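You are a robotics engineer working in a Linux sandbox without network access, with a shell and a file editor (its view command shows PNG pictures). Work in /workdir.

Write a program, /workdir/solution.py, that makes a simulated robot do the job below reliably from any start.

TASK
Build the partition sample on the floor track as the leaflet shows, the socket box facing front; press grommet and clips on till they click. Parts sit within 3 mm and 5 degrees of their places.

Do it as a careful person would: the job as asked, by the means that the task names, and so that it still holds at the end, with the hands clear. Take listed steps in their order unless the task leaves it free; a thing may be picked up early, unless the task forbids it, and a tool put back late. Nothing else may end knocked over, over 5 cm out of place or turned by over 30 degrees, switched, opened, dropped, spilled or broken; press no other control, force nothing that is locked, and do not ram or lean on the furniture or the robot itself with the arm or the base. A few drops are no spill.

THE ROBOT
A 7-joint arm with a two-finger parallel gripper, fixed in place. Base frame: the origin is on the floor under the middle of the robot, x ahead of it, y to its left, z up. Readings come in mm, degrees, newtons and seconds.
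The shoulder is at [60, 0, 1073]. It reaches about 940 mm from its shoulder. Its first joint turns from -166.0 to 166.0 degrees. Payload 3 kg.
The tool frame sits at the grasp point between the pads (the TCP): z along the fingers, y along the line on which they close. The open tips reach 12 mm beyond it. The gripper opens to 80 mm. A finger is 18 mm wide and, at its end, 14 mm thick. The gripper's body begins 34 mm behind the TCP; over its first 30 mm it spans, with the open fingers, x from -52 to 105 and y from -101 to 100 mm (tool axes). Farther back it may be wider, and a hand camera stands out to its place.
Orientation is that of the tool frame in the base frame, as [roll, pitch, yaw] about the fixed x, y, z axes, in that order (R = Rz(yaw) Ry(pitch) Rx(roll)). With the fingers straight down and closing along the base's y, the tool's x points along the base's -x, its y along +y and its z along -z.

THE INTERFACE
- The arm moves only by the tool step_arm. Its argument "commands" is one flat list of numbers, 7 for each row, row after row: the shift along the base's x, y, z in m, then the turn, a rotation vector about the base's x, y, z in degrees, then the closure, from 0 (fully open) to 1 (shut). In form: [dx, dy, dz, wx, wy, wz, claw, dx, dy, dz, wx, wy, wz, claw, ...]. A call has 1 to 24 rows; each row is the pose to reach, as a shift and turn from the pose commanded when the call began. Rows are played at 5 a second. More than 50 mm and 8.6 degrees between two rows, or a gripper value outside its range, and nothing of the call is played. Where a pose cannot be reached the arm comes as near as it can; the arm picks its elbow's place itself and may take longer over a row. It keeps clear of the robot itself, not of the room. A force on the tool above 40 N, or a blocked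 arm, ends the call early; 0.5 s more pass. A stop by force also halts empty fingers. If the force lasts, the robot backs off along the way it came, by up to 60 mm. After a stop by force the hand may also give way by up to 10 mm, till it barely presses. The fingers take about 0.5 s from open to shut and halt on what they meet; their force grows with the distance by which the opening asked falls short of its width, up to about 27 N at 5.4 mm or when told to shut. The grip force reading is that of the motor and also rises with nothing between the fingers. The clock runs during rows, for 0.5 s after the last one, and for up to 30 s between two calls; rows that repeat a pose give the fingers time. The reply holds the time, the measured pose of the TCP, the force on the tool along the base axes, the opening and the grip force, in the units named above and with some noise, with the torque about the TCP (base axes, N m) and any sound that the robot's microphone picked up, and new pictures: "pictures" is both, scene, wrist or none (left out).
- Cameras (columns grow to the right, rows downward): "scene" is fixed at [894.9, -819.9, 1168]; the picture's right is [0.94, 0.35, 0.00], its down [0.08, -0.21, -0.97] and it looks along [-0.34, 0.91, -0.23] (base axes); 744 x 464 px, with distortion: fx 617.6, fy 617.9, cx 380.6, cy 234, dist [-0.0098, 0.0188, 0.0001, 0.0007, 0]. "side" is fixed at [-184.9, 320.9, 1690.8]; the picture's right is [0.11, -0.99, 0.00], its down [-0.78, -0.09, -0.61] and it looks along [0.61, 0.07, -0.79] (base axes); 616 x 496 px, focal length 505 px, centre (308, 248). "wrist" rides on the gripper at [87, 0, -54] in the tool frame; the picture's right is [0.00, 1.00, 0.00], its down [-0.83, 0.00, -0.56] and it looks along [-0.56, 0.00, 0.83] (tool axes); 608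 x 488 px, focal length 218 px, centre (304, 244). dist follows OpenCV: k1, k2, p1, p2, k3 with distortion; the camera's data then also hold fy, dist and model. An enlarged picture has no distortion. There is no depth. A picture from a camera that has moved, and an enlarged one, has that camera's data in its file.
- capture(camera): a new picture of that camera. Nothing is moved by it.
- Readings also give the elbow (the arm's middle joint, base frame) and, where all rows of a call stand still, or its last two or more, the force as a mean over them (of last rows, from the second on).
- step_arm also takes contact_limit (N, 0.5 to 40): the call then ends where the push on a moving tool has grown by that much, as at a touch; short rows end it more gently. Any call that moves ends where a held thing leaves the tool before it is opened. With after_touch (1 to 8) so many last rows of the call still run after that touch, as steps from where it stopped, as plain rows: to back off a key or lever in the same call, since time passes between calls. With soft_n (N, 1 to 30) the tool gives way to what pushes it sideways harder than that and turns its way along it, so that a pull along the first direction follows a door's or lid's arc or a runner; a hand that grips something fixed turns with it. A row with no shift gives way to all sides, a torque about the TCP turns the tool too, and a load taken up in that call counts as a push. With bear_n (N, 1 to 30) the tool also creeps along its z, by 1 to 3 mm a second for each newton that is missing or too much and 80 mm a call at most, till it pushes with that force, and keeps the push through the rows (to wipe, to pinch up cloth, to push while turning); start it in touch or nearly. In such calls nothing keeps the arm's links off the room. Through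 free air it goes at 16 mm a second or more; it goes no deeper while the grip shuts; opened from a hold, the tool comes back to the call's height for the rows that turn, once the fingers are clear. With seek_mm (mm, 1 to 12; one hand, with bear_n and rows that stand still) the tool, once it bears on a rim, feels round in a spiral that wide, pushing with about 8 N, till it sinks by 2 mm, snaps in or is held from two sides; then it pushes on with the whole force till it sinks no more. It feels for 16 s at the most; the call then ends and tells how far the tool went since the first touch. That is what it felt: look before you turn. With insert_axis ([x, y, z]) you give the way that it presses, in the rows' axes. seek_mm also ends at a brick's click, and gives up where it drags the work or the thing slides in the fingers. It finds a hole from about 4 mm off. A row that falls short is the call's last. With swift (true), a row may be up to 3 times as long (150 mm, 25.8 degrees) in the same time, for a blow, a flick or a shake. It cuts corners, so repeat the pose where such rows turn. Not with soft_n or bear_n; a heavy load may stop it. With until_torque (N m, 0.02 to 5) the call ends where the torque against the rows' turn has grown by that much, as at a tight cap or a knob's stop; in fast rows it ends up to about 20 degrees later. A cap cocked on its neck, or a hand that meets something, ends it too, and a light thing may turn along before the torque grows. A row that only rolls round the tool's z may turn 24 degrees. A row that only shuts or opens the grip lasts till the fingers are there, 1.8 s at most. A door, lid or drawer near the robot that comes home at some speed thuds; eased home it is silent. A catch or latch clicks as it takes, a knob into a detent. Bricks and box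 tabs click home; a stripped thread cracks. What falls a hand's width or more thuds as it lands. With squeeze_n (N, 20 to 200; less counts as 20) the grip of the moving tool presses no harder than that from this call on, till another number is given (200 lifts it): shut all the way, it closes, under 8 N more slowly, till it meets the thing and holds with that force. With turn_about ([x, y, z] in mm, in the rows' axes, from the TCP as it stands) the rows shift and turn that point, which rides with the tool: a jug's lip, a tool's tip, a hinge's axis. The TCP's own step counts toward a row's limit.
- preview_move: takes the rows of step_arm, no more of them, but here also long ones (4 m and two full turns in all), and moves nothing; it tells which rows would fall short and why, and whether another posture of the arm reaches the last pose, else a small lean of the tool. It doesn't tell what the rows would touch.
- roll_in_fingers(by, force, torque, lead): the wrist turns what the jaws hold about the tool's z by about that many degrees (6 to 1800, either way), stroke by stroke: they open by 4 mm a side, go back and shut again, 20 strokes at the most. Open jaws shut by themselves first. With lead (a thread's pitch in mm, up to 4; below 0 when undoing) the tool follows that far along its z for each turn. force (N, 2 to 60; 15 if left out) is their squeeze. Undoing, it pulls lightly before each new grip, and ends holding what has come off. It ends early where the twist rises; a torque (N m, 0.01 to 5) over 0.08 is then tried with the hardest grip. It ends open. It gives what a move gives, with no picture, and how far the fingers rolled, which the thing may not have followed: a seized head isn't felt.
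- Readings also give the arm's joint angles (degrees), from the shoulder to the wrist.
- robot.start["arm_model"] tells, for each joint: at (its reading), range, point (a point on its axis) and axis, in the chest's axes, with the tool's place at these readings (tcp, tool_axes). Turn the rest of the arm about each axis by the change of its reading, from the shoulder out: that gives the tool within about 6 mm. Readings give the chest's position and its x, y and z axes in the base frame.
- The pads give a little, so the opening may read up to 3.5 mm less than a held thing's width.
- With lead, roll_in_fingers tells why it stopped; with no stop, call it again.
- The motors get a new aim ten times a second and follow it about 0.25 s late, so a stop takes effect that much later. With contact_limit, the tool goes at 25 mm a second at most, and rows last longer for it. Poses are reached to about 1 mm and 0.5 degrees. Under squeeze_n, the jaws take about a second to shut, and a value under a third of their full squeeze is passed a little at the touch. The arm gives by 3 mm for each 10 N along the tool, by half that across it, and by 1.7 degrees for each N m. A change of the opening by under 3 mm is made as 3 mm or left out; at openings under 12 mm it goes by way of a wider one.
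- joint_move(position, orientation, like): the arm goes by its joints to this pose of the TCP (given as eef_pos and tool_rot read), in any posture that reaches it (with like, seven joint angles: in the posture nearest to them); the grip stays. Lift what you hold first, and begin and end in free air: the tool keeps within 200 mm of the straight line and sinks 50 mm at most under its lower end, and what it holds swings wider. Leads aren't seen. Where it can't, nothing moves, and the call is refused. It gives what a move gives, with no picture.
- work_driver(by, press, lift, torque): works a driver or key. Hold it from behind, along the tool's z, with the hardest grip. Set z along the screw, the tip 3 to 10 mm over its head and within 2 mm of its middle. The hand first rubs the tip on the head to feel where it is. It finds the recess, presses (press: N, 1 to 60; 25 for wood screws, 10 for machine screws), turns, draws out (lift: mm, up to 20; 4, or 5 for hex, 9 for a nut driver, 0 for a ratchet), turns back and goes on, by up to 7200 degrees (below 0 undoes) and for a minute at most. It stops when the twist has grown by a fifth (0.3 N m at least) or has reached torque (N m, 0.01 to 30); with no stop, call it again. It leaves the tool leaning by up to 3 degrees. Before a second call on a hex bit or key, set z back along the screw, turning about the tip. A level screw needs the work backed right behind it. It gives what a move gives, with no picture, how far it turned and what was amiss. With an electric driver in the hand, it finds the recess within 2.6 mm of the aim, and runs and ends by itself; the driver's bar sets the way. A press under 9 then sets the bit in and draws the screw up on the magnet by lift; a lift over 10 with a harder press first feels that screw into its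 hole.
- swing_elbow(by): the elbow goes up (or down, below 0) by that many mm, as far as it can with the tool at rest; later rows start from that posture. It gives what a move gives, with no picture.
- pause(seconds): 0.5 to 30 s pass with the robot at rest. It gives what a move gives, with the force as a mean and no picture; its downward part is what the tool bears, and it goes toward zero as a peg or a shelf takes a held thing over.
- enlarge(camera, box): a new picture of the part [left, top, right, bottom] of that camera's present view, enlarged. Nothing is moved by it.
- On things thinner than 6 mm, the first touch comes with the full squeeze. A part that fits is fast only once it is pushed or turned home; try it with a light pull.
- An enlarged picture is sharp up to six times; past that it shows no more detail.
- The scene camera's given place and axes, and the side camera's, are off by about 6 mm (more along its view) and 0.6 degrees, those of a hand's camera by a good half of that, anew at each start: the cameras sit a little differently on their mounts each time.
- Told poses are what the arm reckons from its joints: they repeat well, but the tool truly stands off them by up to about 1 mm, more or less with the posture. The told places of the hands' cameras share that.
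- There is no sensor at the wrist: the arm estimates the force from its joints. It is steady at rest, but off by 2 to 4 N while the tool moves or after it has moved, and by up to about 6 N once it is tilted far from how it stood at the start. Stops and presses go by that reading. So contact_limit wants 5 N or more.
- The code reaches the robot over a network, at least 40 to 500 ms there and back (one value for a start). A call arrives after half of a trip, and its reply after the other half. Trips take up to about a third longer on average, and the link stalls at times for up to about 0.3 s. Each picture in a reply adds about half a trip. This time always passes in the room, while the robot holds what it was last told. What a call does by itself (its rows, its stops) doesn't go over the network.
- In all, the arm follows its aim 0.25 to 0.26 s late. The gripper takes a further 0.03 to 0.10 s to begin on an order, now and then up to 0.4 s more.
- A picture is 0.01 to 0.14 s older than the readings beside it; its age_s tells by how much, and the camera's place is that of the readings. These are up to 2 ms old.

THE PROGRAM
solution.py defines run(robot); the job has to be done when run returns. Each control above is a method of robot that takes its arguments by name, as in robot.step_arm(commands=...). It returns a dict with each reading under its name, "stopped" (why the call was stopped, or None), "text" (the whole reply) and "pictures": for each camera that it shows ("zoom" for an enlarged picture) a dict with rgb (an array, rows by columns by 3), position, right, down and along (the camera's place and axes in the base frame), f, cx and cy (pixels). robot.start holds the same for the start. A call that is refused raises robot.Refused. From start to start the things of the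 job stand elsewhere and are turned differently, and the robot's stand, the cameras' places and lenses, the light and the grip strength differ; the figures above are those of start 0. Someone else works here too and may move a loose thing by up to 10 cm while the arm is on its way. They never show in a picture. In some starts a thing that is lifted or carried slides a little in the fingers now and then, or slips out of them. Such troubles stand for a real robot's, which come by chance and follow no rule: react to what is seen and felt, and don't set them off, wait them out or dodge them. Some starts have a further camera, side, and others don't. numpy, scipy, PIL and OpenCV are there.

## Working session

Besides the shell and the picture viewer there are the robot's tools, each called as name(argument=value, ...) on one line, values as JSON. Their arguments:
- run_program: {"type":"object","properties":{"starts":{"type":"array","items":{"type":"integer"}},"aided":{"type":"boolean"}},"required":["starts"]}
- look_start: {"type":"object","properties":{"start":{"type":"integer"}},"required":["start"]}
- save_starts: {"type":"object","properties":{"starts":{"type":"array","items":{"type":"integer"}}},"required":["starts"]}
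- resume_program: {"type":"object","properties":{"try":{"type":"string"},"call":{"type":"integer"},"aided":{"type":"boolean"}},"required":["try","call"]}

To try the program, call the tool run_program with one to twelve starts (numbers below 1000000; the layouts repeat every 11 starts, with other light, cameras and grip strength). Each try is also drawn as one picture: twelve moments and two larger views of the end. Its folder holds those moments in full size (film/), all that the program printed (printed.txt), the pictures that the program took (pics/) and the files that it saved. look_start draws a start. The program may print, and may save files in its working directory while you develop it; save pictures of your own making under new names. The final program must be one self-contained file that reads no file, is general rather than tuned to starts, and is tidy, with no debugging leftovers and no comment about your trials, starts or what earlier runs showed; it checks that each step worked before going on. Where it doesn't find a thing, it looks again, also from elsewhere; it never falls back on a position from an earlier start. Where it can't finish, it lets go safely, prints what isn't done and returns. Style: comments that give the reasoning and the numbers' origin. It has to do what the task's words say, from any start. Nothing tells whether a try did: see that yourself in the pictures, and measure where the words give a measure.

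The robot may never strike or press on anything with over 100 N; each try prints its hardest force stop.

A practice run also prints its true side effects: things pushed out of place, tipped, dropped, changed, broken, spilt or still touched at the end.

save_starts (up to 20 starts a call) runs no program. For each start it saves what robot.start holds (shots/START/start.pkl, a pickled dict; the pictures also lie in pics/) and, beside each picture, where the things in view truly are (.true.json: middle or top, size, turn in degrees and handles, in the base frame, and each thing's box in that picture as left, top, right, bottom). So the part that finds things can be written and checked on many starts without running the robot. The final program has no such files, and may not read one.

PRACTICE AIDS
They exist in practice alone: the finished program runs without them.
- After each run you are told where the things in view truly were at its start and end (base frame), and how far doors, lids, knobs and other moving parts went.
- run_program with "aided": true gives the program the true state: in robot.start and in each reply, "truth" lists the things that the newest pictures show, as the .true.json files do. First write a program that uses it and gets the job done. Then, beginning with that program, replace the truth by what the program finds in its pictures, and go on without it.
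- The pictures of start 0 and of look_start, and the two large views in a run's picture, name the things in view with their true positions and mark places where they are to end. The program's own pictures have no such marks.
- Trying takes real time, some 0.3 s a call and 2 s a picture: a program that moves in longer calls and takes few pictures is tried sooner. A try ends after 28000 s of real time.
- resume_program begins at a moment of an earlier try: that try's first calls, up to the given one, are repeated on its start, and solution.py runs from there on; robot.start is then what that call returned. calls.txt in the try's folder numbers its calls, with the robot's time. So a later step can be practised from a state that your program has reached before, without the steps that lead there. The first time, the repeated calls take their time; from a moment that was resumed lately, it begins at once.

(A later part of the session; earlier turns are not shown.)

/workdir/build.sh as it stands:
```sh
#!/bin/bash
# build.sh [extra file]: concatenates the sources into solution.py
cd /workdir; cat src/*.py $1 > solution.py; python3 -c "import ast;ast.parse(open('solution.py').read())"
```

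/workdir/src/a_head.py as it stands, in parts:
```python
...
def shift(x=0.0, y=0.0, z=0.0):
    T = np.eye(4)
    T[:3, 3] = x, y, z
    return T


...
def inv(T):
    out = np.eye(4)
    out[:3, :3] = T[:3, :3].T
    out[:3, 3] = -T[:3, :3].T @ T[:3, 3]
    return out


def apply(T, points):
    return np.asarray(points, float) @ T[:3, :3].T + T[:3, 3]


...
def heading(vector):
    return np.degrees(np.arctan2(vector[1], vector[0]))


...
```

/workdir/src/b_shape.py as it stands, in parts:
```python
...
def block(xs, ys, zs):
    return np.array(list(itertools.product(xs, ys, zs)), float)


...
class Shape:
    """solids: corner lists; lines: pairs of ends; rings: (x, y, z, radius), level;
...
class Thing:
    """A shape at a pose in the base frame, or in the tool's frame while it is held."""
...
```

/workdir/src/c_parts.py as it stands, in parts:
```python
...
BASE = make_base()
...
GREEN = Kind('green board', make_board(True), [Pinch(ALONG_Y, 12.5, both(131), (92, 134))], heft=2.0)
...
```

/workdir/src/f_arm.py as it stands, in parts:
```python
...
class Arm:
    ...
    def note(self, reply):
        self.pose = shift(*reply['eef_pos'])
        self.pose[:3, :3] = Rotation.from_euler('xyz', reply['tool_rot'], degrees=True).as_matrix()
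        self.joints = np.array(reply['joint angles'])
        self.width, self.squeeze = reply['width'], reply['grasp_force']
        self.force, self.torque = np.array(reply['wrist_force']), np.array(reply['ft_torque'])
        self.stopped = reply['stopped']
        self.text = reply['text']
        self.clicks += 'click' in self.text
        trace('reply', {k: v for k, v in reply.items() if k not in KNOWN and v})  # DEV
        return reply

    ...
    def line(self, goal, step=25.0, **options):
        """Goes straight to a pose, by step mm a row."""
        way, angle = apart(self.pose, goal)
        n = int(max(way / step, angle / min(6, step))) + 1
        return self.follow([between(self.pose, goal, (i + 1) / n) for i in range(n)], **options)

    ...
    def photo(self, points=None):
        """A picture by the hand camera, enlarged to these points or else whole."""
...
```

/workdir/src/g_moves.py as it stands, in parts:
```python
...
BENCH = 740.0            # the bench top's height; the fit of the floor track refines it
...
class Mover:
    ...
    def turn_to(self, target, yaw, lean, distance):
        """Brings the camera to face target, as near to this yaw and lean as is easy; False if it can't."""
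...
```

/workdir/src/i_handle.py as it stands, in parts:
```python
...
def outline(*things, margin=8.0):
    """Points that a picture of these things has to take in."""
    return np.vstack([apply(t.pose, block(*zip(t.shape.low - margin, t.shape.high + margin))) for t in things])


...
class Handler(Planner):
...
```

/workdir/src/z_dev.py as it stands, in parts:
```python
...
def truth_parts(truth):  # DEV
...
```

```bash
cd /workdir && cat > x_survey.py <<'E'
def run(robot):
    m=Handler(robot); arm=m.arm
    tr={}
    for t in robot.start['truth']: tr[(t['name'],tuple(t['centre']))]=t
    P=truth_parts(tr.values())
    g=[p for p in P if p.kind is GREEN][0]
    B=g.pose@shift(325,-8,10)
    pickle.dump((B,list(tr.values()),arm.mount.six),open('truth.pkl','wb'))
    arm.opening=0
    arm.line(shift(z=max(0,1090-arm.pose[2,3]))@arm.pose)
    c=robot.start['pictures']['scene']; p=np.array(c['position']); a=np.array(c['along'])
    hit=p+a*(850-p[2])/a[2]; hit[2]=BENCH
    out=heading(hit-m.chain.shoulder)
    print(m.turn_to(hit,out,0,480)); arm.photo()
    m.base=Thing(BASE,B)
    for k,u in enumerate((-420,-250,-80,90,260,430)):
        v=60*(-1)**k
        print(m.turn_to(apply(B,(u,v,0)),heading(B[:3,1]),(20,0)[k%2],440), apply(inv(B),arm.pose[:3,3]))
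        arm.photo(apply(B,block((u-200,u+200),(-230,240),[0,100])))
    m.parts=P
    m.fixtures=[m.base,Thing(Shape([np.vstack([block((-160,305),(185,420),[-18]),block((-160,305),(335,400),[250])])]),B)]
    out=heading(B[:3,3]-m.chain.shoulder)
    for yaw,lean,d in ((0,-20,330),(-90,35,260),(-90,-20,420),(90,-20,330),(90,35,420),(0,30,260)):
        print(m.turn_to(B[:3,3],out+yaw,lean,d), apply(inv(B),arm.pose[:3,3])); arm.photo(outline(m.base))
E
sed -i "s/self.clicks += 'click' in self.text/self.clicks += bool(reply.get('heard')) and any(word in str(reply['heard']) for word in ('snap', 'click'))/" src/f_arm.py
./build.sh x_survey.py; grep -n "heard" runs/009*/printed.txt | head
```

```text
287:   # reply {'heard': 'snap'}
```

run_program(starts=[0,1,2,3,4,7,8,9,10,16,17], aided=true)

```text
start 0: the program ran to its end; ended at 77 s after 49 calls; force stops 0; side effects: none; picture: runs/010_start0/film.png
truly, at the start (base frame, mm): steel stud middle [417.0, 690.0, 805.0], turned 171.0 degrees; steel stud middle [304.0, 725.0, 805.0], turned -120.0 degrees; steel stud middle [109.0, 526.0, 805.0], turned -143.0 degrees; wool slab middle [785.0, 283.0, 793.0], turned -178.0 degrees; blue socket box middle [700.0, 51.0, 782.0], turned 100.0 degrees; head track middle [248.0, 383.0, 757.0], turned -51.0 degrees; white conduit middle [598.0, 173.0, 793.0], turned -135.0 degrees; green plasterboard middle [186.0, 646.0, 815.0], turned -45.0 degrees; pink plasterboard middle [231.0, 691.0, 815.0], turned -45.0 degrees; black grommet middle [476.0, 179.0, 748.0], turned 158.0 degrees; orange clip middle [380.0, 161.0, 751.0], turned -118.0 degrees; orange clip middle [580.0, 382.0, 751.0], turned 36.0 degrees
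truly, at the end (base frame, mm): steel stud middle [417.0, 690.0, 805.0], turned 171.0 degrees; steel stud middle [304.0, 725.0, 805.0], turned -120.0 degrees; steel stud middle [109.0, 526.0, 805.0], turned -143.0 degrees; wool slab middle [785.0, 283.0, 793.0], turned -178.0 degrees; blue socket box middle [700.0, 51.0, 782.0], turned 100.0 degrees; head track middle [248.0, 383.0, 757.0], turned -51.0 degrees; white conduit middle [598.0, 173.0, 793.0], turned -135.0 degrees; green plasterboard middle [186.0, 646.0, 815.0], turned -45.0 degrees; pink plasterboard middle [231.0, 691.0, 815.0], turned -45.0 degrees; black grommet middle [476.0, 179.0, 748.0], turned 158.0 degrees; orange clip middle [380.0, 161.0, 751.0], turned -118.0 degrees; orange clip middle [580.0, 382.0, 751.0], turned 36.0 degrees; leaflet middle [679.0, 575.0, 873.0], turned -41.0 degrees
]
   # travel 1 12 1 room 25 [ 46.9 -10.9  31.5 122.2   6.   67.1  30.7]
   # reply {'mean force': [-2.45, 0.45, -1.46]}
True [-248.84 -125.43  359.7 ]
   # reply {'out of reach, approached as far as the arm can': 'row 1'}
   # elbow [ 44.7  44.1  20.2  45.2  -8.6 111.8  15.1] -> [ 44.7  44.   20.1  45.3  -8.6 111.8  15.1]
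   # travel 1 13 1 room 25 [ 44.7  44.   20.1  45.3  -8.6 111.8  15.1]
   # reply {'mean force': [-0.99, 0.39, -0.44]}
True [-79.07 120.29 361.3 ]
   # travel 1 13 1 room 25 [ 26.3 -25.7  10.6 137.5   5.1  67.6 -11.3]
   # reply {'mean force': [-0.78, 0.84, -0.72]}
True [  90.64 -125.36  360.2 ]
   # travel 1 12 1 room 25 [ 28.5  37.3   8.4  56.2 -18.2 102.3 -40.6]
   # reply {'mean force': [-0.35, -0.87, 0.96]}
True [229.73 113.57 361.  ]
   # travel 1 13 1 room 25 [  3.    1.4  -1.5 109.8   0.3  68.8 -43.3]
   # reply {'mean force': [-0.3, 1.64, -2.26]}
True [ 431.39 -126.    360.1 ]
   # reply {'out of reach, approached as far as the arm can': 'row 1'}
   # elbow [ 31.6 -21.9  21.2 160.9  19.2  20.5 -13.6] -> [ 31.6 -21.8  21.1 160.9  19.1  20.6 -13.7]
   # travel 1 17 1 room 25 [ 31.6 -21.8  21.1 160.9  19.1  20.6 -13.7]
   # reply {'mean force': [-0.76, 0.21, -0.88]}
True [  10.1  -113.55  231.2 ]
   # reply {'out of reach, approached as far as the arm can': 'row 1'}
   # elbow [ 20.   16.7  12.8 120.2  30.   56.9  53.2] -> [ 20.   16.7  12.8 120.2  29.9  56.9  53.3]
   # travel 1 17 1 room 25 [ 20.   16.7  12.8 120.2  29.9  56.9  53.3]
   # reply {'mean force': [-0.4, -0.54, -0.19]}
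True [ 91.49   6.73 168.1 ]
   # reply {'out of reach, approached as far as the arm can': 'row 1'}
   # elbow [ 42.8 -14.   29.7 136.1 -15.6  54.5  91.2] -> [ 42.8 -14.   29.7 136.  -15.5  54.5  91.1]
   # travel 1 12 1 room 25 [ 42.8 -14.   29.7 136.  -15.5  54.5  91.1]
   # reply {'mean force': [0.3, 0.26, -0.58]}
True [-141.08  -98.7   299.8 ]
   # travel 1 25 1 room 25 [  27.     9.6    5.6  118.7   21.    59.8 -119. ]
   # reply {'mean force': [-0.4, -0.49, -0.19]}
True [113.19  10.33 231.3 ]
   # reply {'out of reach, approached as far as the arm can': 'row 1'}
   # elbow [ 53.3   6.8  18.7 109.1 -30.3  78.6 -57.5] -> [ 53.3   6.8  18.6 109.1 -30.2  78.5 -57.6]
   # travel 1 11 1 room 25 [ 53.3   6.8  18.6 109.1 -30.2  78.5 -57.6]
   # reply {'mean force': [-0.54, -0.01, -1.27]}
True [-119.51   -9.11  325.4 ]
   # travel 1 16 1 room 25 [47.9 44.   2.4 72.2 -1.5 94.   0.6]
   # reply {'mean force': [-0.97, -0.24, 1.01]}
True [ -6.59  91.79 167.7 ]

start 1: the program ran to its end; ended at 85 s after 45 calls; force stops 0; side effects: none; picture: runs/010_start1/film.png
truly, at the start (base frame, mm): steel stud middle [178.0, 718.0, 805.0], turned 51.0 degrees; steel stud middle [-43.0, 335.0, 805.0], turned 140.0 degrees; steel stud middle [-165.0, 360.0, 805.0], turned 151.0 degrees; wool slab middle [496.0, 398.0, 793.0], turned 157.0 degrees; blue socket box middle [636.0, 641.0, 782.0], turned 130.0 degrees; head track middle [174.0, 387.0, 757.0], turned -7.0 degrees; white conduit middle [550.0, 495.0, 793.0], turned -90.0 degrees; green plasterboard middle [-75.0, 538.0, 815.0], turned 0.0 degrees; pink plasterboard middle [-75.0, 602.0, 815.0], turned 0.0 degrees; black grommet middle [484.0, 503.0, 748.0], turned -71.0 degrees; orange clip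 middle [431.0, 682.0, 751.0], turned -115.0 degrees; orange clip middle [366.0, 379.0, 751.0], turned 138.0 degrees
truly, at the end (base frame, mm): steel stud middle [178.0, 718.0, 805.0], turned 51.0 degrees; steel stud middle [-43.0, 335.0, 805.0], turned 140.0 degrees; steel stud middle [-165.0, 360.0, 805.0], turned 151.0 degrees; wool slab middle [496.0, 398.0, 793.0], turned 157.0 degrees; blue socket box middle [636.0, 641.0, 782.0], turned 130.0 degrees; head track middle [174.0, 387.0, 757.0], turned -7.0 degrees; white conduit middle [550.0, 495.0, 793.0], turned -90.0 degrees; green plasterboard middle [-75.0, 538.0, 815.0], turned 0.0 degrees; pink plasterboard middle [-75.0, 602.0, 815.0], turned 0.0 degrees; black grommet middle [484.0, 503.0, 748.0], turned -71.0 degrees; orange clip middle [431.0, 682.0, 751.0], turned -115.0 degrees; orange clip middle [366.0, 379.0, 751.0], turned 138.0 degrees; leaflet middle [225.0, 876.0, 873.0], turned 0.0 degrees
oached as far as the arm can': 'row 1'}
   # elbow [ 64.3 -11.7  12.3 121.6   2.4  70.   -1.9] -> [ 64.3 -11.7  12.2 121.6   2.4  70.   -1.9]
   # travel 1 14 1 room 25 [ 64.3 -11.7  12.2 121.6   2.4  70.   -1.9]
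   # reply {'mean force': [1.61, 1.3, -0.72]}
True
   # reply {'out of reach, approached as far as the arm can': 'row 1'}
   # elbow [89.7 36.  21.2 60.7  2.7 98.4 48.5] -> [89.6 36.  21.2 60.8  2.7 98.4 48.5]
   # travel 1 14 1 room 25 [89.6 36.  21.2 60.8  2.7 98.4 48.5]
   # reply {'mean force': [0.62, -0.37, -0.48]}
True [-388.4  113.5  360.8]
   # reply {'out of reach, approached as far as the arm can': 'row 1'}
   # elbow [ 82.5 -27.   13.9 138.3   6.9  68.2   2.4] -> [ 82.5 -26.9  14.  138.2   6.8  68.3   2.5]
   # travel 1 12 1 room 25 [ 82.5 -26.9  14.  138.2   6.8  68.3   2.5]
   # reply {'mean force': [0.92, 1.28, 0.51]}
True [-249.7 -124.9  360. ]
   # travel 1 13 1 room 25 [ 76.6  39.5   8.9  51.6  -7.8 109.2  -6.7]
   # reply {'mean force': [1.19, -1.54, -0.55]}
True [-79.8 122.  360.6]
   # travel 1 12 1 room 25 [ 56.8 -11.5  -1.4 124.7  -0.5  66.5 -34.7]
   # reply {'mean force': [-0.06, 0.48, 0.05]}
True [  90.4 -125.3  359.4]
   # travel 1 11 1 room 25 [ 62.8  38.2   0.   57.2 -20.   86.1 -85.2]
   # reply {'mean force': [-0.5, -0.97, -0.73]}
True [206.6  91.4 360.9]
   # travel 1 12 1 room 25 [ 35.8  39.2  -4.8  54.4   3.1  86.2 -58.4]
   # reply {'mean force': [1.14, -0.22, 0.63]}
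True [ 430.4 -125.1  359.8]
   # travel 1 19 1 room 25 [ 64.7 -16.7   6.2 157.2   3.5  19.4  -2.3]
   # reply {'mean force': [0.81, 0.26, 0.06]}
True [ -37.8 -106.8  232.8]
   # travel 1 17 1 room 25 [ 53.4  19.8   0.1 115.1  33.7  59.2  52.4]
   # reply {'mean force': [0.81, 1.23, 2.04]}
True [ 87.4 -31.7 166.3]
   # reply {'out of reach, approached as far as the arm can': 'row 1'}
   # elbow [ 76.8  -8.7  16.1 131.7 -21.1  55.9  94.3] -> [ 76.8  -8.7  16.  131.6 -21.   55.9  94.2]
   # travel 1 12 1 room 25 [ 76.8  -8.7  16.  131.6 -21.   55.9  94.2]
   # reply {'mean force': [1.84, -0.64, -0.16]}
True [-168.9  -30.9  301. ]
   # travel 1 25 1 room 25 [  56.2   12.6   -2.7  114.4   22.9   60.7 -119.2]
   # reply {'mean force': [0.83, 1.24, 0.65]}
True [107.4 -37.8 232.1]
   # travel 1 11 1 room 25 [ 83.5  10.4   8.4 104.3 -29.8  78.9 -59. ]
   # reply {'mean force': [2.39, -0.81, -0.22]}
True [-113.8   41.   324.4]
   # travel 1 15 1 room 25 [72.8 50.3 -4.4 61.3  3.  98.5 -1.5]
   # reply {'mean force': [1.42, -0.4, -1.52]}
True [ 32.5  87.2 167.4]

start 2: the program ran to its end; ended at 75 s after 45 calls; force stops 0; side effects: none; picture: runs/010_start2/film.png
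truly, at the start (base frame, mm): steel stud middle [696.0, -361.0, 805.0], turned -143.0 degrees; steel stud middle [659.0, -46.0, 805.0], turned -177.0 degrees; steel stud middle [938.0, -216.0, 805.0], turned -103.0 degrees; wool slab middle [436.0, -560.0, 793.0], turned 157.0 degrees; blue socket box middle [484.0, -656.0, 782.0], turned 90.0 degrees; head track middle [468.0, -193.0, 757.0], turned 29.0 degrees; white conduit middle [315.0, -527.0, 793.0], turned 135.0 degrees; green plasterboard middle [787.0, -115.0, 815.0], turned -135.0 degrees; pink plasterboard middle [832.0, -161.0, 815.0], turned -135.0 degrees; black grommet middle [388.0, -620.0, 748.0], turned 155.0 degrees; orange clip middle [215.0, -467.0, 751.0], turned 138.0 degrees; orange clip middle [255.0, -623.0, 751.0], turned -85.0 degrees
truly, at the end (base frame, mm): steel stud middle [696.0, -361.0, 805.0], turned -143.0 degrees; steel stud middle [659.0, -46.0, 805.0], turned -177.0 degrees; steel stud middle [938.0, -216.0, 805.0], turned -103.0 degrees; wool slab middle [436.0, -560.0, 793.0], turned 157.0 degrees; blue socket box middle [484.0, -656.0, 782.0], turned 90.0 degrees; head track middle [468.0, -193.0, 757.0], turned 29.0 degrees; white conduit middle [315.0, -527.0, 793.0], turned 135.0 degrees; green plasterboard middle [787.0, -115.0, 815.0], turned -135.0 degrees; pink plasterboard middle [832.0, -161.0, 815.0], turned -135.0 degrees; orange clip middle [215.0, -467.0, 751.0], turned 138.0 degrees; orange clip middle [255.0, -623.0, 751.0], turned -85.0 degrees; leaflet middle [792.0, -535.0, 873.0], turned -148.0 degrees
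 106.2  -0.7  71.9   0.6] -> [-50.3   2.1  16.8 106.2  -0.7  71.8   0.5]
   # travel 1 16 1 room 25 [-50.3   2.1  16.8 106.2  -0.7  71.8   0.5]
   # reply {'mean force': [-1.53, 0.91, 0.21]}
True
   # reply {'out of reach, approached as far as the arm can': 'row 1'}
   # elbow [-15.7  34.1  25.8  70.5 -22.6  72.9  56.1] -> [ -6.2  32.3  12.   70.6 -14.6  71.6  52.3]
   # travel 1 16 1 room 25 [ -6.2  32.3  12.   70.6 -14.6  71.6  52.3]
   # reply {'mean force': [-0.5, 1.59, -1.61]}
True [-419.75  -66.81  342.8 ]
   # travel 1 8 1 room 25 [-17.3   4.4  10.4 106.2  -0.9  69.1  38.4]
   # reply {'mean force': [-0.73, 0.88, -1.6]}
True [-249.41 -125.29  360.  ]
   # travel 1 10 1 room 25 [-30.5  29.9   1.3  66.8   2.1  93.1  15.8]
   # reply {'mean force': [-2.74, 0.73, -1.94]}
True [-79.92  57.36 366.2 ]
   # travel 1 11 1 room 25 [-37.  -16.6  -5.5 129.6  -1.4  67.1   3.2]
   # reply {'mean force': [-2.04, 1.34, -1.16]}
True [  90.14 -125.29  359.5 ]
   # reply {'out of reach, approached as far as the arm can': 'row 1'}
   # elbow [-47.9  28.  -13.6  70.7   3.9  91.4 -16.1] -> [-47.9  27.8 -13.7  70.9   3.8  91.4 -16.1]
   # travel 1 11 1 room 25 [-47.9  27.8 -13.7  70.9   3.8  91.4 -16.1]
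   # reply {'mean force': [-1.05, 1.22, -0.68]}
True [260.48  57.21 366.7 ]
   # reply {'out of reach, approached as far as the arm can': 'row 1'}
   # elbow [-57.6   0.9 -22.5 110.6   0.5  68.4 -34.8] -> [-57.6   1.  -22.5 110.5   0.5  68.5 -34.8]
   # travel 1 10 1 room 25 [-57.6   1.  -22.5 110.5   0.5  68.5 -34.8]
   # reply {'mean force': [-0.56, 0.34, -1.59]}
True [ 429.91 -125.36  360.2 ]
   # travel 1 17 1 room 25 [-38.9 -10.7   4.6 151.3   1.5  19.4  -1.2]
   # reply {'mean force': [0.63, 1.11, -0.2]}
True [  21.2  -111.78  232.2 ]
   # travel 1 17 1 room 25 [-47.8  24.6  -3.3 107.5  34.8  61.8  53.1]
   # reply {'mean force': [-2.44, -0.3, -2.35]}
True [ 90.99  16.7  167.1 ]
   # travel 1 12 1 room 25 [-17.1  -3.    4.2 125.6 -23.8  56.9  94.9]
   # reply {'mean force': [-1.31, 0.51, 0.25]}
True [-130.97 -112.21  300.3 ]
   # travel 1 25 1 room 25 [ -52.    18.     1.8  106.7   20.9   62.5 -116.4]
   # reply {'mean force': [-0.91, 0.24, -0.37]}
True [112.42  20.16 231.7 ]
   # travel 1 11 1 room 25 [-18.8  16.    4.6  96.6 -29.7  80.2 -61.1]
   # reply {'mean force': [-1.74, 1.02, 2.28]}
True [-117.75  -21.2   324.8 ]
   # travel 1 11 1 room 25 [-25.2  54.8  -3.7  53.7  -8.5  99.4 -22.8]
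   # reply {'mean force': [-2.02, 1.88, -0.38]}
True [-60.33  70.58 167.5 ]

start 3: the program ran to its end; ended at 68 s after 43 calls; force stops 0; side effects: none; picture: runs/010_start3/film.png
truly, at the start (base frame, mm): steel stud middle [-12.0, 651.0, 805.0], turned -159.0 degrees; steel stud middle [134.0, 697.0, 805.0], turned 126.0 degrees; steel stud middle [293.0, 820.0, 805.0], turned 70.0 degrees; wool slab middle [679.0, 452.0, 793.0], turned -129.0 degrees; blue socket box middle [764.0, 410.0, 782.0], turned 126.0 degrees; head track middle [269.0, 340.0, 757.0], turned -41.0 degrees; white conduit middle [597.0, 244.0, 793.0], turned -135.0 degrees; green plasterboard middle [186.0, 716.0, 815.0], turned -45.0 degrees; pink plasterboard middle [231.0, 762.0, 815.0], turned -45.0 degrees; black grommet middle [381.0, 355.0, 748.0], turned 91.0 degrees; orange clip middle [566.0, 356.0, 751.0], turned -25.0 degrees; orange clip middle [468.0, 289.0, 751.0], turned -101.0 degrees
truly, at the end (base frame, mm): steel stud middle [-12.0, 651.0, 805.0], turned -159.0 degrees; steel stud middle [134.0, 697.0, 805.0], turned 126.0 degrees; steel stud middle [293.0, 820.0, 805.0], turned 70.0 degrees; wool slab middle [679.0, 452.0, 793.0], turned -129.0 degrees; blue socket box middle [764.0, 410.0, 782.0], turned 126.0 degrees; head track middle [269.0, 340.0, 757.0], turned -41.0 degrees; white conduit middle [597.0, 244.0, 793.0], turned -135.0 degrees; green plasterboard middle [186.0, 716.0, 815.0], turned -45.0 degrees; pink plasterboard middle [231.0, 762.0, 815.0], turned -45.0 degrees; black grommet middle [381.0, 355.0, 748.0], turned 91.0 degrees; orange clip middle [566.0, 356.0, 751.0], turned -25.0 degrees; orange clip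 middle [468.0, 289.0, 751.0], turned -101.0 degrees; leaflet middle [665.0, 716.0, 873.0], turned -44.0 degrees
   # travel 1 12 1 room 25 [ 65.    5.5   2.6 101.7  -0.5  73.1   0.3]
   # reply {'mean force': [-0.48, -0.6, 0.68]}
True
   # travel 1 12 1 room 25 [ 87.   29.1   5.6  75.3 -10.7  69.   50.1]
   # reply {'mean force': [-0.08, 0.28, 0.77]}
True [-419.68  -66.03  343.6 ]
   # travel 1 8 1 room 25 [ 76.3   3.    5.3 107.9  -0.5  69.   36.9]
   # reply {'mean force': [-0.85, 0.91, 0.02]}
True [-250.12 -124.87  360.  ]
   # travel 1 10 1 room 25 [61.8 29.  -3.8 68.3  4.4 92.3 12.9]
   # reply {'mean force': [-1.22, 0.06, 1.47]}
True [-80.34  59.05 366.3 ]
   # travel 1 11 1 room 25 [ 56.  -16.9  -9.7 129.8  -3.3  66.8   3.3]
   # reply {'mean force': [-1.91, 0.9, 0.6]}
True [  89.36 -124.94  359.8 ]
   # reply {'out of reach, approached as far as the arm can': 'row 1'}
   # elbow [ 41.3  29.  -14.4  69.3   4.   91.8 -17.5] -> [ 41.3  29.  -14.4  69.4   3.9  91.7 -17.5]
   # travel 1 11 1 room 25 [ 41.3  29.  -14.4  69.4   3.9  91.7 -17.5]
   # reply {'mean force': [0.12, -0.77, 0.73]}
True [259.49  58.49 365.9 ]
   # reply {'out of reach, approached as far as the arm can': 'row 1'}
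   # elbow [ 31.4   3.1 -23.  108.    1.3  69.6 -37. ] -> [ 31.4   3.2 -23.  107.9   1.3  69.7 -36.9]
   # travel 1 10 1 room 25 [ 31.4   3.2 -23.  107.9   1.3  69.7 -36.9]
   # reply {'mean force': [-1.07, 0.84, 0.28]}
True [ 429.91 -124.65  359.9 ]
   # travel 1 17 1 room 25 [ 54.  -11.    0.  151.7   0.1  19.1   0.1]
   # reply {'mean force': [-0.62, -0.34, -0.44]}
True [  17.66 -111.5   232.6 ]
   # travel 1 17 1 room 25 [ 41.8  24.6  -4.5 107.5  34.9  62.4  53.2]
   # reply {'mean force': [-0.79, -0.46, 0.81]}
True [ 92.12  14.72 166.9 ]
   # travel 1 12 1 room 25 [ 69.1  -3.4   6.5 126.1 -23.7  56.5  94.5]
   # reply {'mean force': [-1.47, -0.79, 1.14]}
True [-133.09 -107.26  301.  ]
   # travel 1 25 1 room 25 [  39.1   17.6   -1.   107.2   21.9   62.9 -117. ]
   # reply {'mean force': [-0.31, 0.6, 1.83]}
True [111.43  16.91 232.6 ]
   # travel 1 11 1 room 25 [ 69.9  15.5   4.6  97.3 -29.8  80.2 -60.9]
   # reply {'mean force': [-1.81, 0.41, 1.58]}
True [-119.23  -19.15  324.6 ]
   # travel 1 11 1 room 25 [ 64.3  54.2  -5.2  54.9  -7.5  98.9 -23.2]
   # reply {'mean force': [-1.63, 0.64, 0.91]}
True [-58.42  72.77 167.  ]

start 4: the program ran to its end; ended at 73 s after 47 calls; force stops 0; side effects: none; picture: runs/010_start4/film.png
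truly, at the start (base frame, mm): steel stud middle [600.0, 575.0, 805.0], turned 28.0 degrees; steel stud middle [118.0, 674.0, 805.0], turned -134.0 degrees; steel stud middle [240.0, 649.0, 805.0], turned -128.0 degrees; wool slab middle [556.0, 701.0, 793.0], turned 70.0 degrees; blue socket box middle [767.0, 286.0, 782.0], turned -94.0 degrees; head track middle [344.0, 491.0, 757.0], turned -59.0 degrees; white conduit middle [668.0, 315.0, 793.0], turned -135.0 degrees; green plasterboard middle [257.0, 787.0, 815.0], turned -45.0 degrees; pink plasterboard middle [302.0, 832.0, 815.0], turned -45.0 degrees; black grommet middle [552.0, 244.0, 748.0], turned 158.0 degrees; orange clip middle [504.0, 322.0, 751.0], turned -90.0 degrees; orange clip middle [472.0, 231.0, 751.0], turned -133.0 degrees
truly, at the end (base frame, mm): steel stud middle [600.0, 575.0, 805.0], turned 28.0 degrees; steel stud middle [118.0, 674.0, 805.0], turned -134.0 degrees; steel stud middle [240.0, 649.0, 805.0], turned -128.0 degrees; wool slab middle [556.0, 701.0, 793.0], turned 70.0 degrees; blue socket box middle [767.0, 286.0, 782.0], turned -94.0 degrees; head track middle [344.0, 491.0, 757.0], turned -59.0 degrees; white conduit middle [668.0, 315.0, 793.0], turned -135.0 degrees; green plasterboard middle [257.0, 787.0, 815.0], turned -45.0 degrees; pink plasterboard middle [302.0, 832.0, 815.0], turned -45.0 degrees; black grommet middle [552.0, 244.0, 748.0], turned 158.0 degrees; orange clip middle [504.0, 322.0, 751.0], turned -90.0 degrees; orange clip middle [472.0, 231.0, 751.0], turned -133.0 degrees; leaflet middle [768.0, 723.0, 873.0], turned -44.0 degrees
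ply {'out of reach, approached as far as the arm can': 'row 1'}
   # elbow [ 67.9  28.8 -12.3  72.    6.   79.7  10.6] -> [ 67.9  28.8 -12.3  72.    5.9  79.7  10.7]
   # travel 1 9 1 room 25 [ 67.9  28.8 -12.3  72.    5.9  79.7  10.7]
   # reply {'mean force': [-0.74, -1.22, 0.22]}
True [-78.64  -5.44 359.7 ]
   # reply {'out of reach, approached as far as the arm can': 'row 1'}
   # elbow [ 60.3   0.9 -15.3 110.5   0.6  68.8   0. ] -> [ 60.3   1.  -15.3 110.2   0.5  69.1   0.1]
   # travel 1 9 1 room 25 [ 60.3   1.  -15.3 110.2   0.5  69.1   0.1]
   # reply {'mean force': [0.46, 0.0, 0.6]}
True [  90.92 -125.08  360.9 ]
   # reply {'out of reach, approached as far as the arm can': 'row 1'}
   # elbow [ 46.   29.5 -20.8  72.2  10.3  80.  -19.3] -> [ 46.   29.4 -20.9  72.3  10.2  79.9 -19.3]
   # travel 1 9 1 room 25 [ 46.   29.4 -20.9  72.3  10.2  79.9 -19.3]
   # reply {'mean force': [0.82, -0.52, 1.02]}
True [261.12  -5.36 359.8 ]
   # reply {'out of reach, approached as far as the arm can': 'row 1'}
   # elbow [ 36.6  19.9 -27.2  87.3   9.4  75.2 -36.3] -> [ 36.6  19.9 -27.2  87.3   9.4  75.2 -36.2]
   # travel 1 9 1 room 25 [ 36.6  19.9 -27.2  87.3   9.4  75.2 -36.2]
   # reply {'mean force': [0.97, -0.18, 1.3]}
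True [ 430.69 -126.    360.3 ]
   # travel 1 17 1 room 25 [ 61.1   4.6  -8.6 132.9   1.   22.6  -1. ]
   # reply {'mean force': [0.84, -0.56, 0.7]}
True [  17.1 -111.5  232. ]
   # reply {'out of reach, approached as far as the arm can': 'row 1'}
   # elbow [ 47.4  41.2 -12.8  81.3  39.7  72.2  57.4] -> [ 47.5  41.1 -12.8  81.4  39.7  72.1  57.3]
   # travel 1 17 1 room 25 [ 47.5  41.1 -12.8  81.4  39.7  72.1  57.3]
   # reply {'mean force': [0.35, -1.26, -0.21]}
True [ 92.41  11.32 167.2 ]
   # reply {'out of reach, approached as far as the arm can': 'row 1'}
   # elbow [ 89.5  12.5 -19.7 107.2 -18.4  58.   87.1] -> [ 89.4  12.6 -19.7 107.1 -18.3  58.1  87. ]
   # travel 1 12 1 room 25 [ 89.4  12.6 -19.7 107.1 -18.3  58.1  87. ]
   # reply {'mean force': [2.07, 0.11, 0.37]}
True [-135.5  -105.99  300.6 ]
   # travel 1 25 1 room 25 [  36.6   34.9    2.7   80.5   18.7   70.4 -110.7]
   # reply {'mean force': [0.41, 0.07, 0.22]}
True [113.12  15.92 232.1 ]
   # travel 1 10 1 room 25 [ 73.4  35.8  -4.9  67.1 -25.6  87.  -69.8]
   # reply {'mean force': [-0.14, -0.52, 1.31]}
True [-118.67  -14.63  324.5 ]
   # travel 1 16 1 room 25 [ 59.6  46.8 -11.2  65.5   8.2  78.4  -4. ]
   # reply {'mean force': [-0.33, -0.42, 0.41]}
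True [ -2.7  29.5 189.3]

start 7: the program ran to its end; ended at 74 s after 49 calls; force stops 0; side effects: none; picture: runs/010_start7/film.png
truly, at the start (base frame, mm): steel stud middle [748.0, 341.0, 805.0], turned -125.0 degrees; steel stud middle [436.0, 323.0, 805.0], turned 60.0 degrees; steel stud middle [283.0, 420.0, 805.0], turned -2.0 degrees; wool slab middle [628.0, 141.0, 793.0], turned -176.0 degrees; blue socket box middle [580.0, -168.0, 782.0], turned -60.0 degrees; head track middle [320.0, 88.0, 757.0], turned -108.0 degrees; white conduit middle [445.0, -200.0, 793.0], turned 180.0 degrees; green plasterboard middle [488.0, 425.0, 815.0], turned -90.0 degrees; pink plasterboard middle [552.0, 425.0, 815.0], turned -90.0 degrees; black grommet middle [489.0, -299.0, 748.0], turned 37.0 degrees; orange clip middle [286.0, -246.0, 751.0], turned 29.0 degrees; orange clip middle [635.0, -67.0, 751.0], turned -95.0 degrees
truly, at the end (base frame, mm): steel stud middle [748.0, 341.0, 805.0], turned -125.0 degrees; steel stud middle [436.0, 323.0, 805.0], turned 60.0 degrees; steel stud middle [283.0, 420.0, 805.0], turned -2.0 degrees; wool slab middle [628.0, 141.0, 793.0], turned -176.0 degrees; blue socket box middle [580.0, -168.0, 782.0], turned -60.0 degrees; head track middle [320.0, 88.0, 757.0], turned -108.0 degrees; white conduit middle [445.0, -200.0, 793.0], turned 180.0 degrees; green plasterboard middle [488.0, 425.0, 815.0], turned -90.0 degrees; pink plasterboard middle [552.0, 425.0, 815.0], turned -90.0 degrees; black grommet middle [489.0, -299.0, 748.0], turned 37.0 degrees; orange clip middle [286.0, -246.0, 751.0], turned 29.0 degrees; orange clip middle [635.0, -67.0, 751.0], turned -95.0 degrees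; leaflet middle [814.0, 65.0, 873.0], turned -86.0 degrees
8.5  21.1 130.2   7.1  67.3  44.1]
   # travel 1 11 1 room 25 [ 26.8 -18.5  21.1 130.2   7.1  67.3  44.1]
   # reply {'mean force': [0.87, 0.29, 0.36]}
True [-251.3 -124.5  359.7]
   # travel 1 12 1 room 25 [11.5 15.3  5.4 89.   4.6 95.  16.8]
   # reply {'mean force': [1.16, 1.96, 0.12]}
True [-80.  121.2 360.7]
   # travel 1 12 1 room 25 [  4.7 -49.1  -2.3 153.7  -1.5  75.4   3.6]
   # reply {'mean force': [1.43, 0.47, -0.51]}
True [  89.3 -124.7  360.1]
   # reply {'out of reach, approached as far as the arm can': 'row 1'}
   # elbow [ -3.3  14.4 -12.9  90.6  -2.4  94.3 -16.2] -> [ -3.3  14.4 -12.9  90.7  -2.5  94.2 -16.2]
   # travel 1 13 1 room 25 [ -3.3  14.4 -12.9  90.7  -2.5  94.2 -16.2]
   # reply {'mean force': [1.18, 0.96, 0.78]}
True [259.8 121.7 360.7]
   # reply {'out of reach, approached as far as the arm can': 'row 1'}
   # elbow [-19.7 -22.7 -25.4 133.1 -10.4  67.8 -39.4] -> [-19.7 -22.5 -25.4 133.  -10.4  67.9 -39.4]
   # travel 1 12 1 room 25 [-19.7 -22.5 -25.4 133.  -10.4  67.9 -39.4]
   # reply {'mean force': [1.24, 1.27, -1.13]}
True [ 429.1 -124.6  359.7]
   # travel 1 17 1 room 25 [  6.8 -34.1   7.3 164.5   6.8  39.5  -4.9]
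   # reply {'mean force': [0.24, -0.44, -0.91]}
True [ 17.  -69.4 247.7]
   # travel 1 16 1 room 25 [ -5.5   2.2  -2.1 139.5  34.5  55.6  44.7]
   # reply {'mean force': [1.12, 0.5, -0.61]}
True [ 90.1  21.7 167.2]
   # reply {'out of reach, approached as far as the arm can': 'row 1'}
   # elbow [ 13.1 -34.2  30.2 151.6  -4.6  57.2  88.2] -> [ 19.5 -32.2  24.1 151.4  -9.   57.7  91.9]
   # travel 1 12 1 room 25 [ 19.5 -32.2  24.1 151.4  -9.   57.7  91.9]
   # reply {'mean force': [-0.46, -0.7, -0.55]}
True [-124.8 -117.4  301. ]
   # reply {'out of reach, approached as far as the arm can': 'row 1'}
   # elbow [  31.5   -8.9  -38.5  139.1   15.7   56.  -119.2] -> [  31.5   -9.   -38.5  139.2   15.6   55.9 -119.1]
   # travel 1 25 1 room 25 [  31.5   -9.   -38.5  139.2   15.6   55.9 -119.1]
   # reply {'mean force': [0.63, -0.23, -1.38]}
True [110.7  25.8 232.3]
   # travel 1 11 1 room 25 [ 43.6 -10.4  -3.6 129.  -28.3  77.1 -53.3]
   # reply {'mean force': [-1.47, -1.2, -0.91]}
True [-117.2  -28.1  324.5]
   # reply {'out of reach, approached as far as the arm can': 'row 1'}
   # elbow [ 30.8  25.  -19.3 105.8   7.1  80.6  -5.2] -> [ 30.8  25.  -19.3 105.8   7.1  80.5  -5.3]
   # travel 1 15 1 room 25 [ 30.8  25.  -19.3 105.8   7.1  80.5  -5.3]
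   # reply {'mean force': [0.58, 0.53, 1.3]}
True [-22.2  90.3 166.4]

start 8: the program ran to its end; ended at 81 s after 48 calls; force stops 0; side effects: none; picture: runs/010_start8/film.png
truly, at the start (base frame, mm): steel stud middle [61.0, 555.0, 805.0], turned 177.0 degrees; steel stud middle [104.0, 661.0, 805.0], turned -25.0 degrees; steel stud middle [296.0, 797.0, 805.0], turned -134.0 degrees; wool slab middle [676.0, 240.0, 793.0], turned 118.0 degrees; blue socket box middle [668.0, 411.0, 782.0], turned 139.0 degrees; head track middle [211.0, 455.0, 757.0], turned 161.0 degrees; white conduit middle [527.0, 315.0, 793.0], turned -135.0 degrees; green plasterboard middle [115.0, 787.0, 815.0], turned -45.0 degrees; pink plasterboard middle [160.0, 832.0, 815.0], turned -45.0 degrees; black grommet middle [430.0, 653.0, 748.0], turned -130.0 degrees; orange clip middle [525.0, 425.0, 751.0], turned -26.0 degrees; orange clip middle [575.0, 231.0, 751.0], turned 53.0 degrees
truly, at the end (base frame, mm): steel stud middle [61.0, 555.0, 805.0], turned 177.0 degrees; steel stud middle [104.0, 661.0, 805.0], turned -25.0 degrees; steel stud middle [296.0, 797.0, 805.0], turned -134.0 degrees; wool slab middle [676.0, 240.0, 793.0], turned 118.0 degrees; blue socket box middle [668.0, 411.0, 782.0], turned 139.0 degrees; head track middle [211.0, 455.0, 757.0], turned 161.0 degrees; white conduit middle [527.0, 315.0, 793.0], turned -135.0 degrees; green plasterboard middle [115.0, 787.0, 815.0], turned -45.0 degrees; pink plasterboard middle [160.0, 832.0, 815.0], turned -45.0 degrees; black grommet middle [430.0, 653.0, 748.0], turned -130.0 degrees; orange clip middle [525.0, 425.0, 751.0], turned -26.0 degrees; orange clip middle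 [575.0, 231.0, 751.0], turned 53.0 degrees; leaflet middle [608.0, 734.0, 873.0], turned -38.0 degrees
.4 -5.2 72.8 46.9]
   # travel 1 7 1 room 25 [73.2 15.3 17.9 92.4 -5.2 72.8 46.9]
   # reply {'mean force': [-0.07, -0.71, 0.23]}
True [-250.12 -125.29  360.2 ]
   # reply {'out of reach, approached as far as the arm can': 'row 1'}
   # elbow [59.7 38.6 12.6 53.6 -3.6 97.6 24.9] -> [59.7 38.6 12.6 53.5 -3.6 97.6 24.9]
   # travel 1 10 1 room 25 [59.7 38.6 12.6 53.5 -3.6 97.6 24.9]
   # reply {'mean force': [0.54, -1.11, -2.44]}
True [-80.06  57.21 366.6 ]
   # travel 1 11 1 room 25 [ 48.2 -15.    8.6 127.9   2.4  66.8  10.6]
   # reply {'mean force': [1.33, -0.25, -1.07]}
True [  90.07 -125.5   360.1 ]
   # travel 1 11 1 room 25 [41.1 24.3 -2.4 75.6  0.  90.  -6.2]
   # reply {'mean force': [-1.31, -1.63, -1.69]}
True [260.2   57.78 366.4 ]
   # travel 1 10 1 room 25 [ 27.8  -6.6  -9.6 119.1  -1.2  67.7 -26.4]
   # reply {'mean force': [-0.36, -0.36, -2.21]}
True [ 429.62 -125.36  360.  ]
   # reply {'out of reach, approached as far as the arm can': 'row 1'}
   # elbow [ 47.5  -7.6  16.2 147.5   3.9  19.9  -2.3] -> [ 47.5  -7.6  16.2 147.5   4.   20.   -2.4]
   # travel 1 16 1 room 25 [ 47.5  -7.6  16.2 147.5   4.   20.   -2.4]
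   # reply {'mean force': [-0.46, -1.06, -0.95]}
True [  35.98 -108.18  232.7 ]
   # travel 1 17 1 room 25 [ 43.   27.6   5.2 103.   30.3  61.4  57.2]
   # reply {'mean force': [-0.04, -0.42, -1.62]}
True [ 87.6   28.86 167.3 ]
   # reply {'out of reach, approached as far as the arm can': 'row 1'}
   # elbow [ 71.4   0.3  12.7 121.7 -23.6  57.2  93.6] -> [ 71.4   0.3  12.6 121.7 -23.5  57.2  93.6]
   # travel 1 12 1 room 25 [ 71.4   0.3  12.6 121.7 -23.5  57.2  93.6]
   # reply {'mean force': [0.64, -0.26, -3.15]}
True [-114.57 -128.19  300.9 ]
   # reply {'out of reach, approached as far as the arm can': 'row 1'}
   # elbow [  35.8   21.9   13.4  101.9   16.1   63.1 -112.7] -> [  35.8   21.9   13.4  101.9   16.1   63.  -112.6]
   # travel 1 25 1 room 25 [  35.8   21.9   13.4  101.9   16.1   63.  -112.6]
   # reply {'mean force': [0.63, 0.5, -2.32]}
True [108.81  35.22 231.8 ]
   # reply {'out of reach, approached as far as the arm can': 'row 1'}
   # elbow [ 70.   20.   14.7  91.3 -32.8  82.6 -60.4] -> [ 70.   20.1  14.7  91.2 -32.7  82.5 -60.5]
   # travel 1 11 1 room 25 [ 70.   20.1  14.7  91.2 -32.7  82.5 -60.5]
   # reply {'mean force': [2.04, -0.24, -2.74]}
True [-114.35  -37.75  325.8 ]
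   # travel 1 15 1 room 25 [61.7 45.7  2.1 67.1 -1.2 87.5  0.5]
   # reply {'mean force': [-2.15, -1.66, -2.73]}
True [-19.03  59.55 180.4 ]

start 9: the program ran to its end; ended at 76 s after 47 calls; force stops 0; side effects: none; picture: runs/010_start9/film.png
truly, at the start (base frame, mm): steel stud middle [234.0, 827.0, 805.0], turned 120.0 degrees; steel stud middle [308.0, 647.0, 805.0], turned -48.0 degrees; steel stud middle [196.0, 466.0, 805.0], turned -137.0 degrees; wool slab middle [731.0, 226.0, 793.0], turned 21.0 degrees; blue socket box middle [627.0, 318.0, 782.0], turned 41.0 degrees; head track middle [309.0, 286.0, 757.0], turned 126.0 degrees; white conduit middle [527.0, 244.0, 793.0], turned -135.0 degrees; green plasterboard middle [115.0, 716.0, 815.0], turned -45.0 degrees; pink plasterboard middle [161.0, 762.0, 815.0], turned -45.0 degrees; black grommet middle [413.0, 576.0, 748.0], turned -142.0 degrees; orange clip middle [478.0, 288.0, 751.0], turned 110.0 degrees; orange clip middle [504.0, 154.0, 751.0], turned 103.0 degrees
truly, at the end (base frame, mm): steel stud middle [234.0, 827.0, 805.0], turned 120.0 degrees; steel stud middle [308.0, 647.0, 805.0], turned -48.0 degrees; steel stud middle [196.0, 466.0, 805.0], turned -137.0 degrees; wool slab middle [731.0, 226.0, 793.0], turned 21.0 degrees; blue socket box middle [627.0, 318.0, 782.0], turned 41.0 degrees; head track middle [309.0, 286.0, 757.0], turned 126.0 degrees; white conduit middle [527.0, 244.0, 793.0], turned -135.0 degrees; green plasterboard middle [115.0, 716.0, 815.0], turned -45.0 degrees; pink plasterboard middle [161.0, 762.0, 815.0], turned -45.0 degrees; black grommet middle [413.0, 576.0, 748.0], turned -142.0 degrees; orange clip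 middle [478.0, 288.0, 751.0], turned 110.0 degrees; orange clip middle [504.0, 154.0, 751.0], turned 103.0 degrees; leaflet middle [571.0, 683.0, 873.0], turned -61.0 degrees
3  343.  ]
   # reply {'out of reach, approached as far as the arm can': 'row 1'}
   # elbow [ 61.2   2.1  27.8 109.4  -1.   68.6  44. ] -> [ 61.2   2.2  27.8 109.2  -1.1  68.7  44.1]
   # travel 1 8 1 room 25 [ 61.2   2.2  27.8 109.2  -1.1  68.7  44.1]
   # reply {'mean force': [0.15, 0.27, -0.89]}
True [-250.26 -124.58  360.4 ]
   # reply {'out of reach, approached as far as the arm can': 'row 1'}
   # elbow [ 49.2  37.2  13.4  57.3   6.  100.1  46.1] -> [ 49.2  37.2  13.4  57.3   6.  100.1  46.1]
   # travel 1 13 1 room 25 [ 49.2  37.2  13.4  57.3   6.  100.1  46.1]
   # reply {'mean force': [0.38, 0.67, -0.22]}
True [-49.16 113.85 360.1 ]
   # travel 1 12 1 room 25 [ 44.  -25.1   7.3 137.2   3.6  68.    4.4]
   # reply {'mean force': [-0.34, -1.44, -0.28]}
True [  89.72 -124.87  360.  ]
   # travel 1 13 1 room 25 [ 35.2  42.7   1.5  45.8  -4.1 111.3  -9.2]
   # reply {'mean force': [0.61, 1.41, 0.0]}
True [259.71 121.77 360.2 ]
   # travel 1 13 1 room 25 [ 16.2  -9.6  -5.6 122.5  -1.4  67.1 -34.1]
   # reply {'mean force': [0.32, -0.79, 0.37]}
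True [ 429.7  -124.44  359.6 ]
   # reply {'out of reach, approached as far as the arm can': 'row 1'}
   # elbow [ 44.2 -18.7  18.1 158.4  14.5  19.5  -9.9] -> [ 44.2 -18.6  18.  158.4  14.5  19.6 -10. ]
   # travel 1 16 1 room 25 [ 44.2 -18.6  18.  158.4  14.5  19.6 -10. ]
   # reply {'mean force': [0.03, 0.36, -1.1]}
True [  29.19 -109.73  232.8 ]
   # travel 1 17 1 room 25 [ 33.6  19.2   9.7 116.6  30.8  57.9  53.3]
   # reply {'mean force': [0.73, 1.05, -0.95]}
True [ 89.58  24.33 166.3 ]
   # reply {'out of reach, approached as far as the arm can': 'row 1'}
   # elbow [ 57.3 -10.4  25.1 132.9 -19.3  55.3  93.5] -> [ 57.3 -10.3  25.1 132.9 -19.3  55.4  93.4]
   # travel 1 12 1 room 25 [ 57.3 -10.3  25.1 132.9 -19.3  55.4  93.4]
   # reply {'mean force': [0.63, -1.06, -0.73]}
True [-121.   -120.06  301.1 ]
   # travel 1 25 1 room 25 [  39.1   11.7    4.3  115.6   21.    60.5 -118.1]
   # reply {'mean force': [-0.35, 0.23, -1.69]}
True [109.09  28.86 232.2 ]
   # reply {'out of reach, approached as far as the arm can': 'row 1'}
   # elbow [ 66.6   9.4  15.5 105.8 -30.7  79.3 -58.1] -> [ 66.5   9.4  15.5 105.8 -30.6  79.3 -58.2]
   # travel 1 11 1 room 25 [ 66.5   9.4  15.5 105.8 -30.6  79.3 -58.2]
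   # reply {'mean force': [-0.58, -1.97, 1.66]}
True [-116.62  -31.39  324.8 ]
   # travel 1 15 1 room 25 [59.2 48.2  1.1 64.9 -0.8 96.8  0.4]
   # reply {'mean force': [1.65, 0.27, 1.07]}
True [-23.42  90.38 166.5 ]

start 10: the program ran to its end; ended at 79 s after 42 calls; force stops 0; side effects: none; picture: runs/010_start10/film.png
truly, at the start (base frame, mm): steel stud middle [81.0, 590.0, 805.0], turned -111.0 degrees; steel stud middle [222.0, 531.0, 805.0], turned -47.0 degrees; steel stud middle [48.0, 749.0, 805.0], turned -152.0 degrees; wool slab middle [590.0, 451.0, 793.0], turned 66.0 degrees; blue socket box middle [646.0, 364.0, 782.0], turned 10.0 degrees; head track middle [205.0, 435.0, 757.0], turned -49.0 degrees; white conduit middle [527.0, 315.0, 793.0], turned -135.0 degrees; green plasterboard middle [115.0, 787.0, 815.0], turned -45.0 degrees; pink plasterboard middle [161.0, 832.0, 815.0], turned -45.0 degrees; black grommet middle [422.0, 645.0, 748.0], turned -85.0 degrees; orange clip middle [384.0, 298.0, 751.0], turned 144.0 degrees; orange clip middle [593.0, 201.0, 751.0], turned -107.0 degrees
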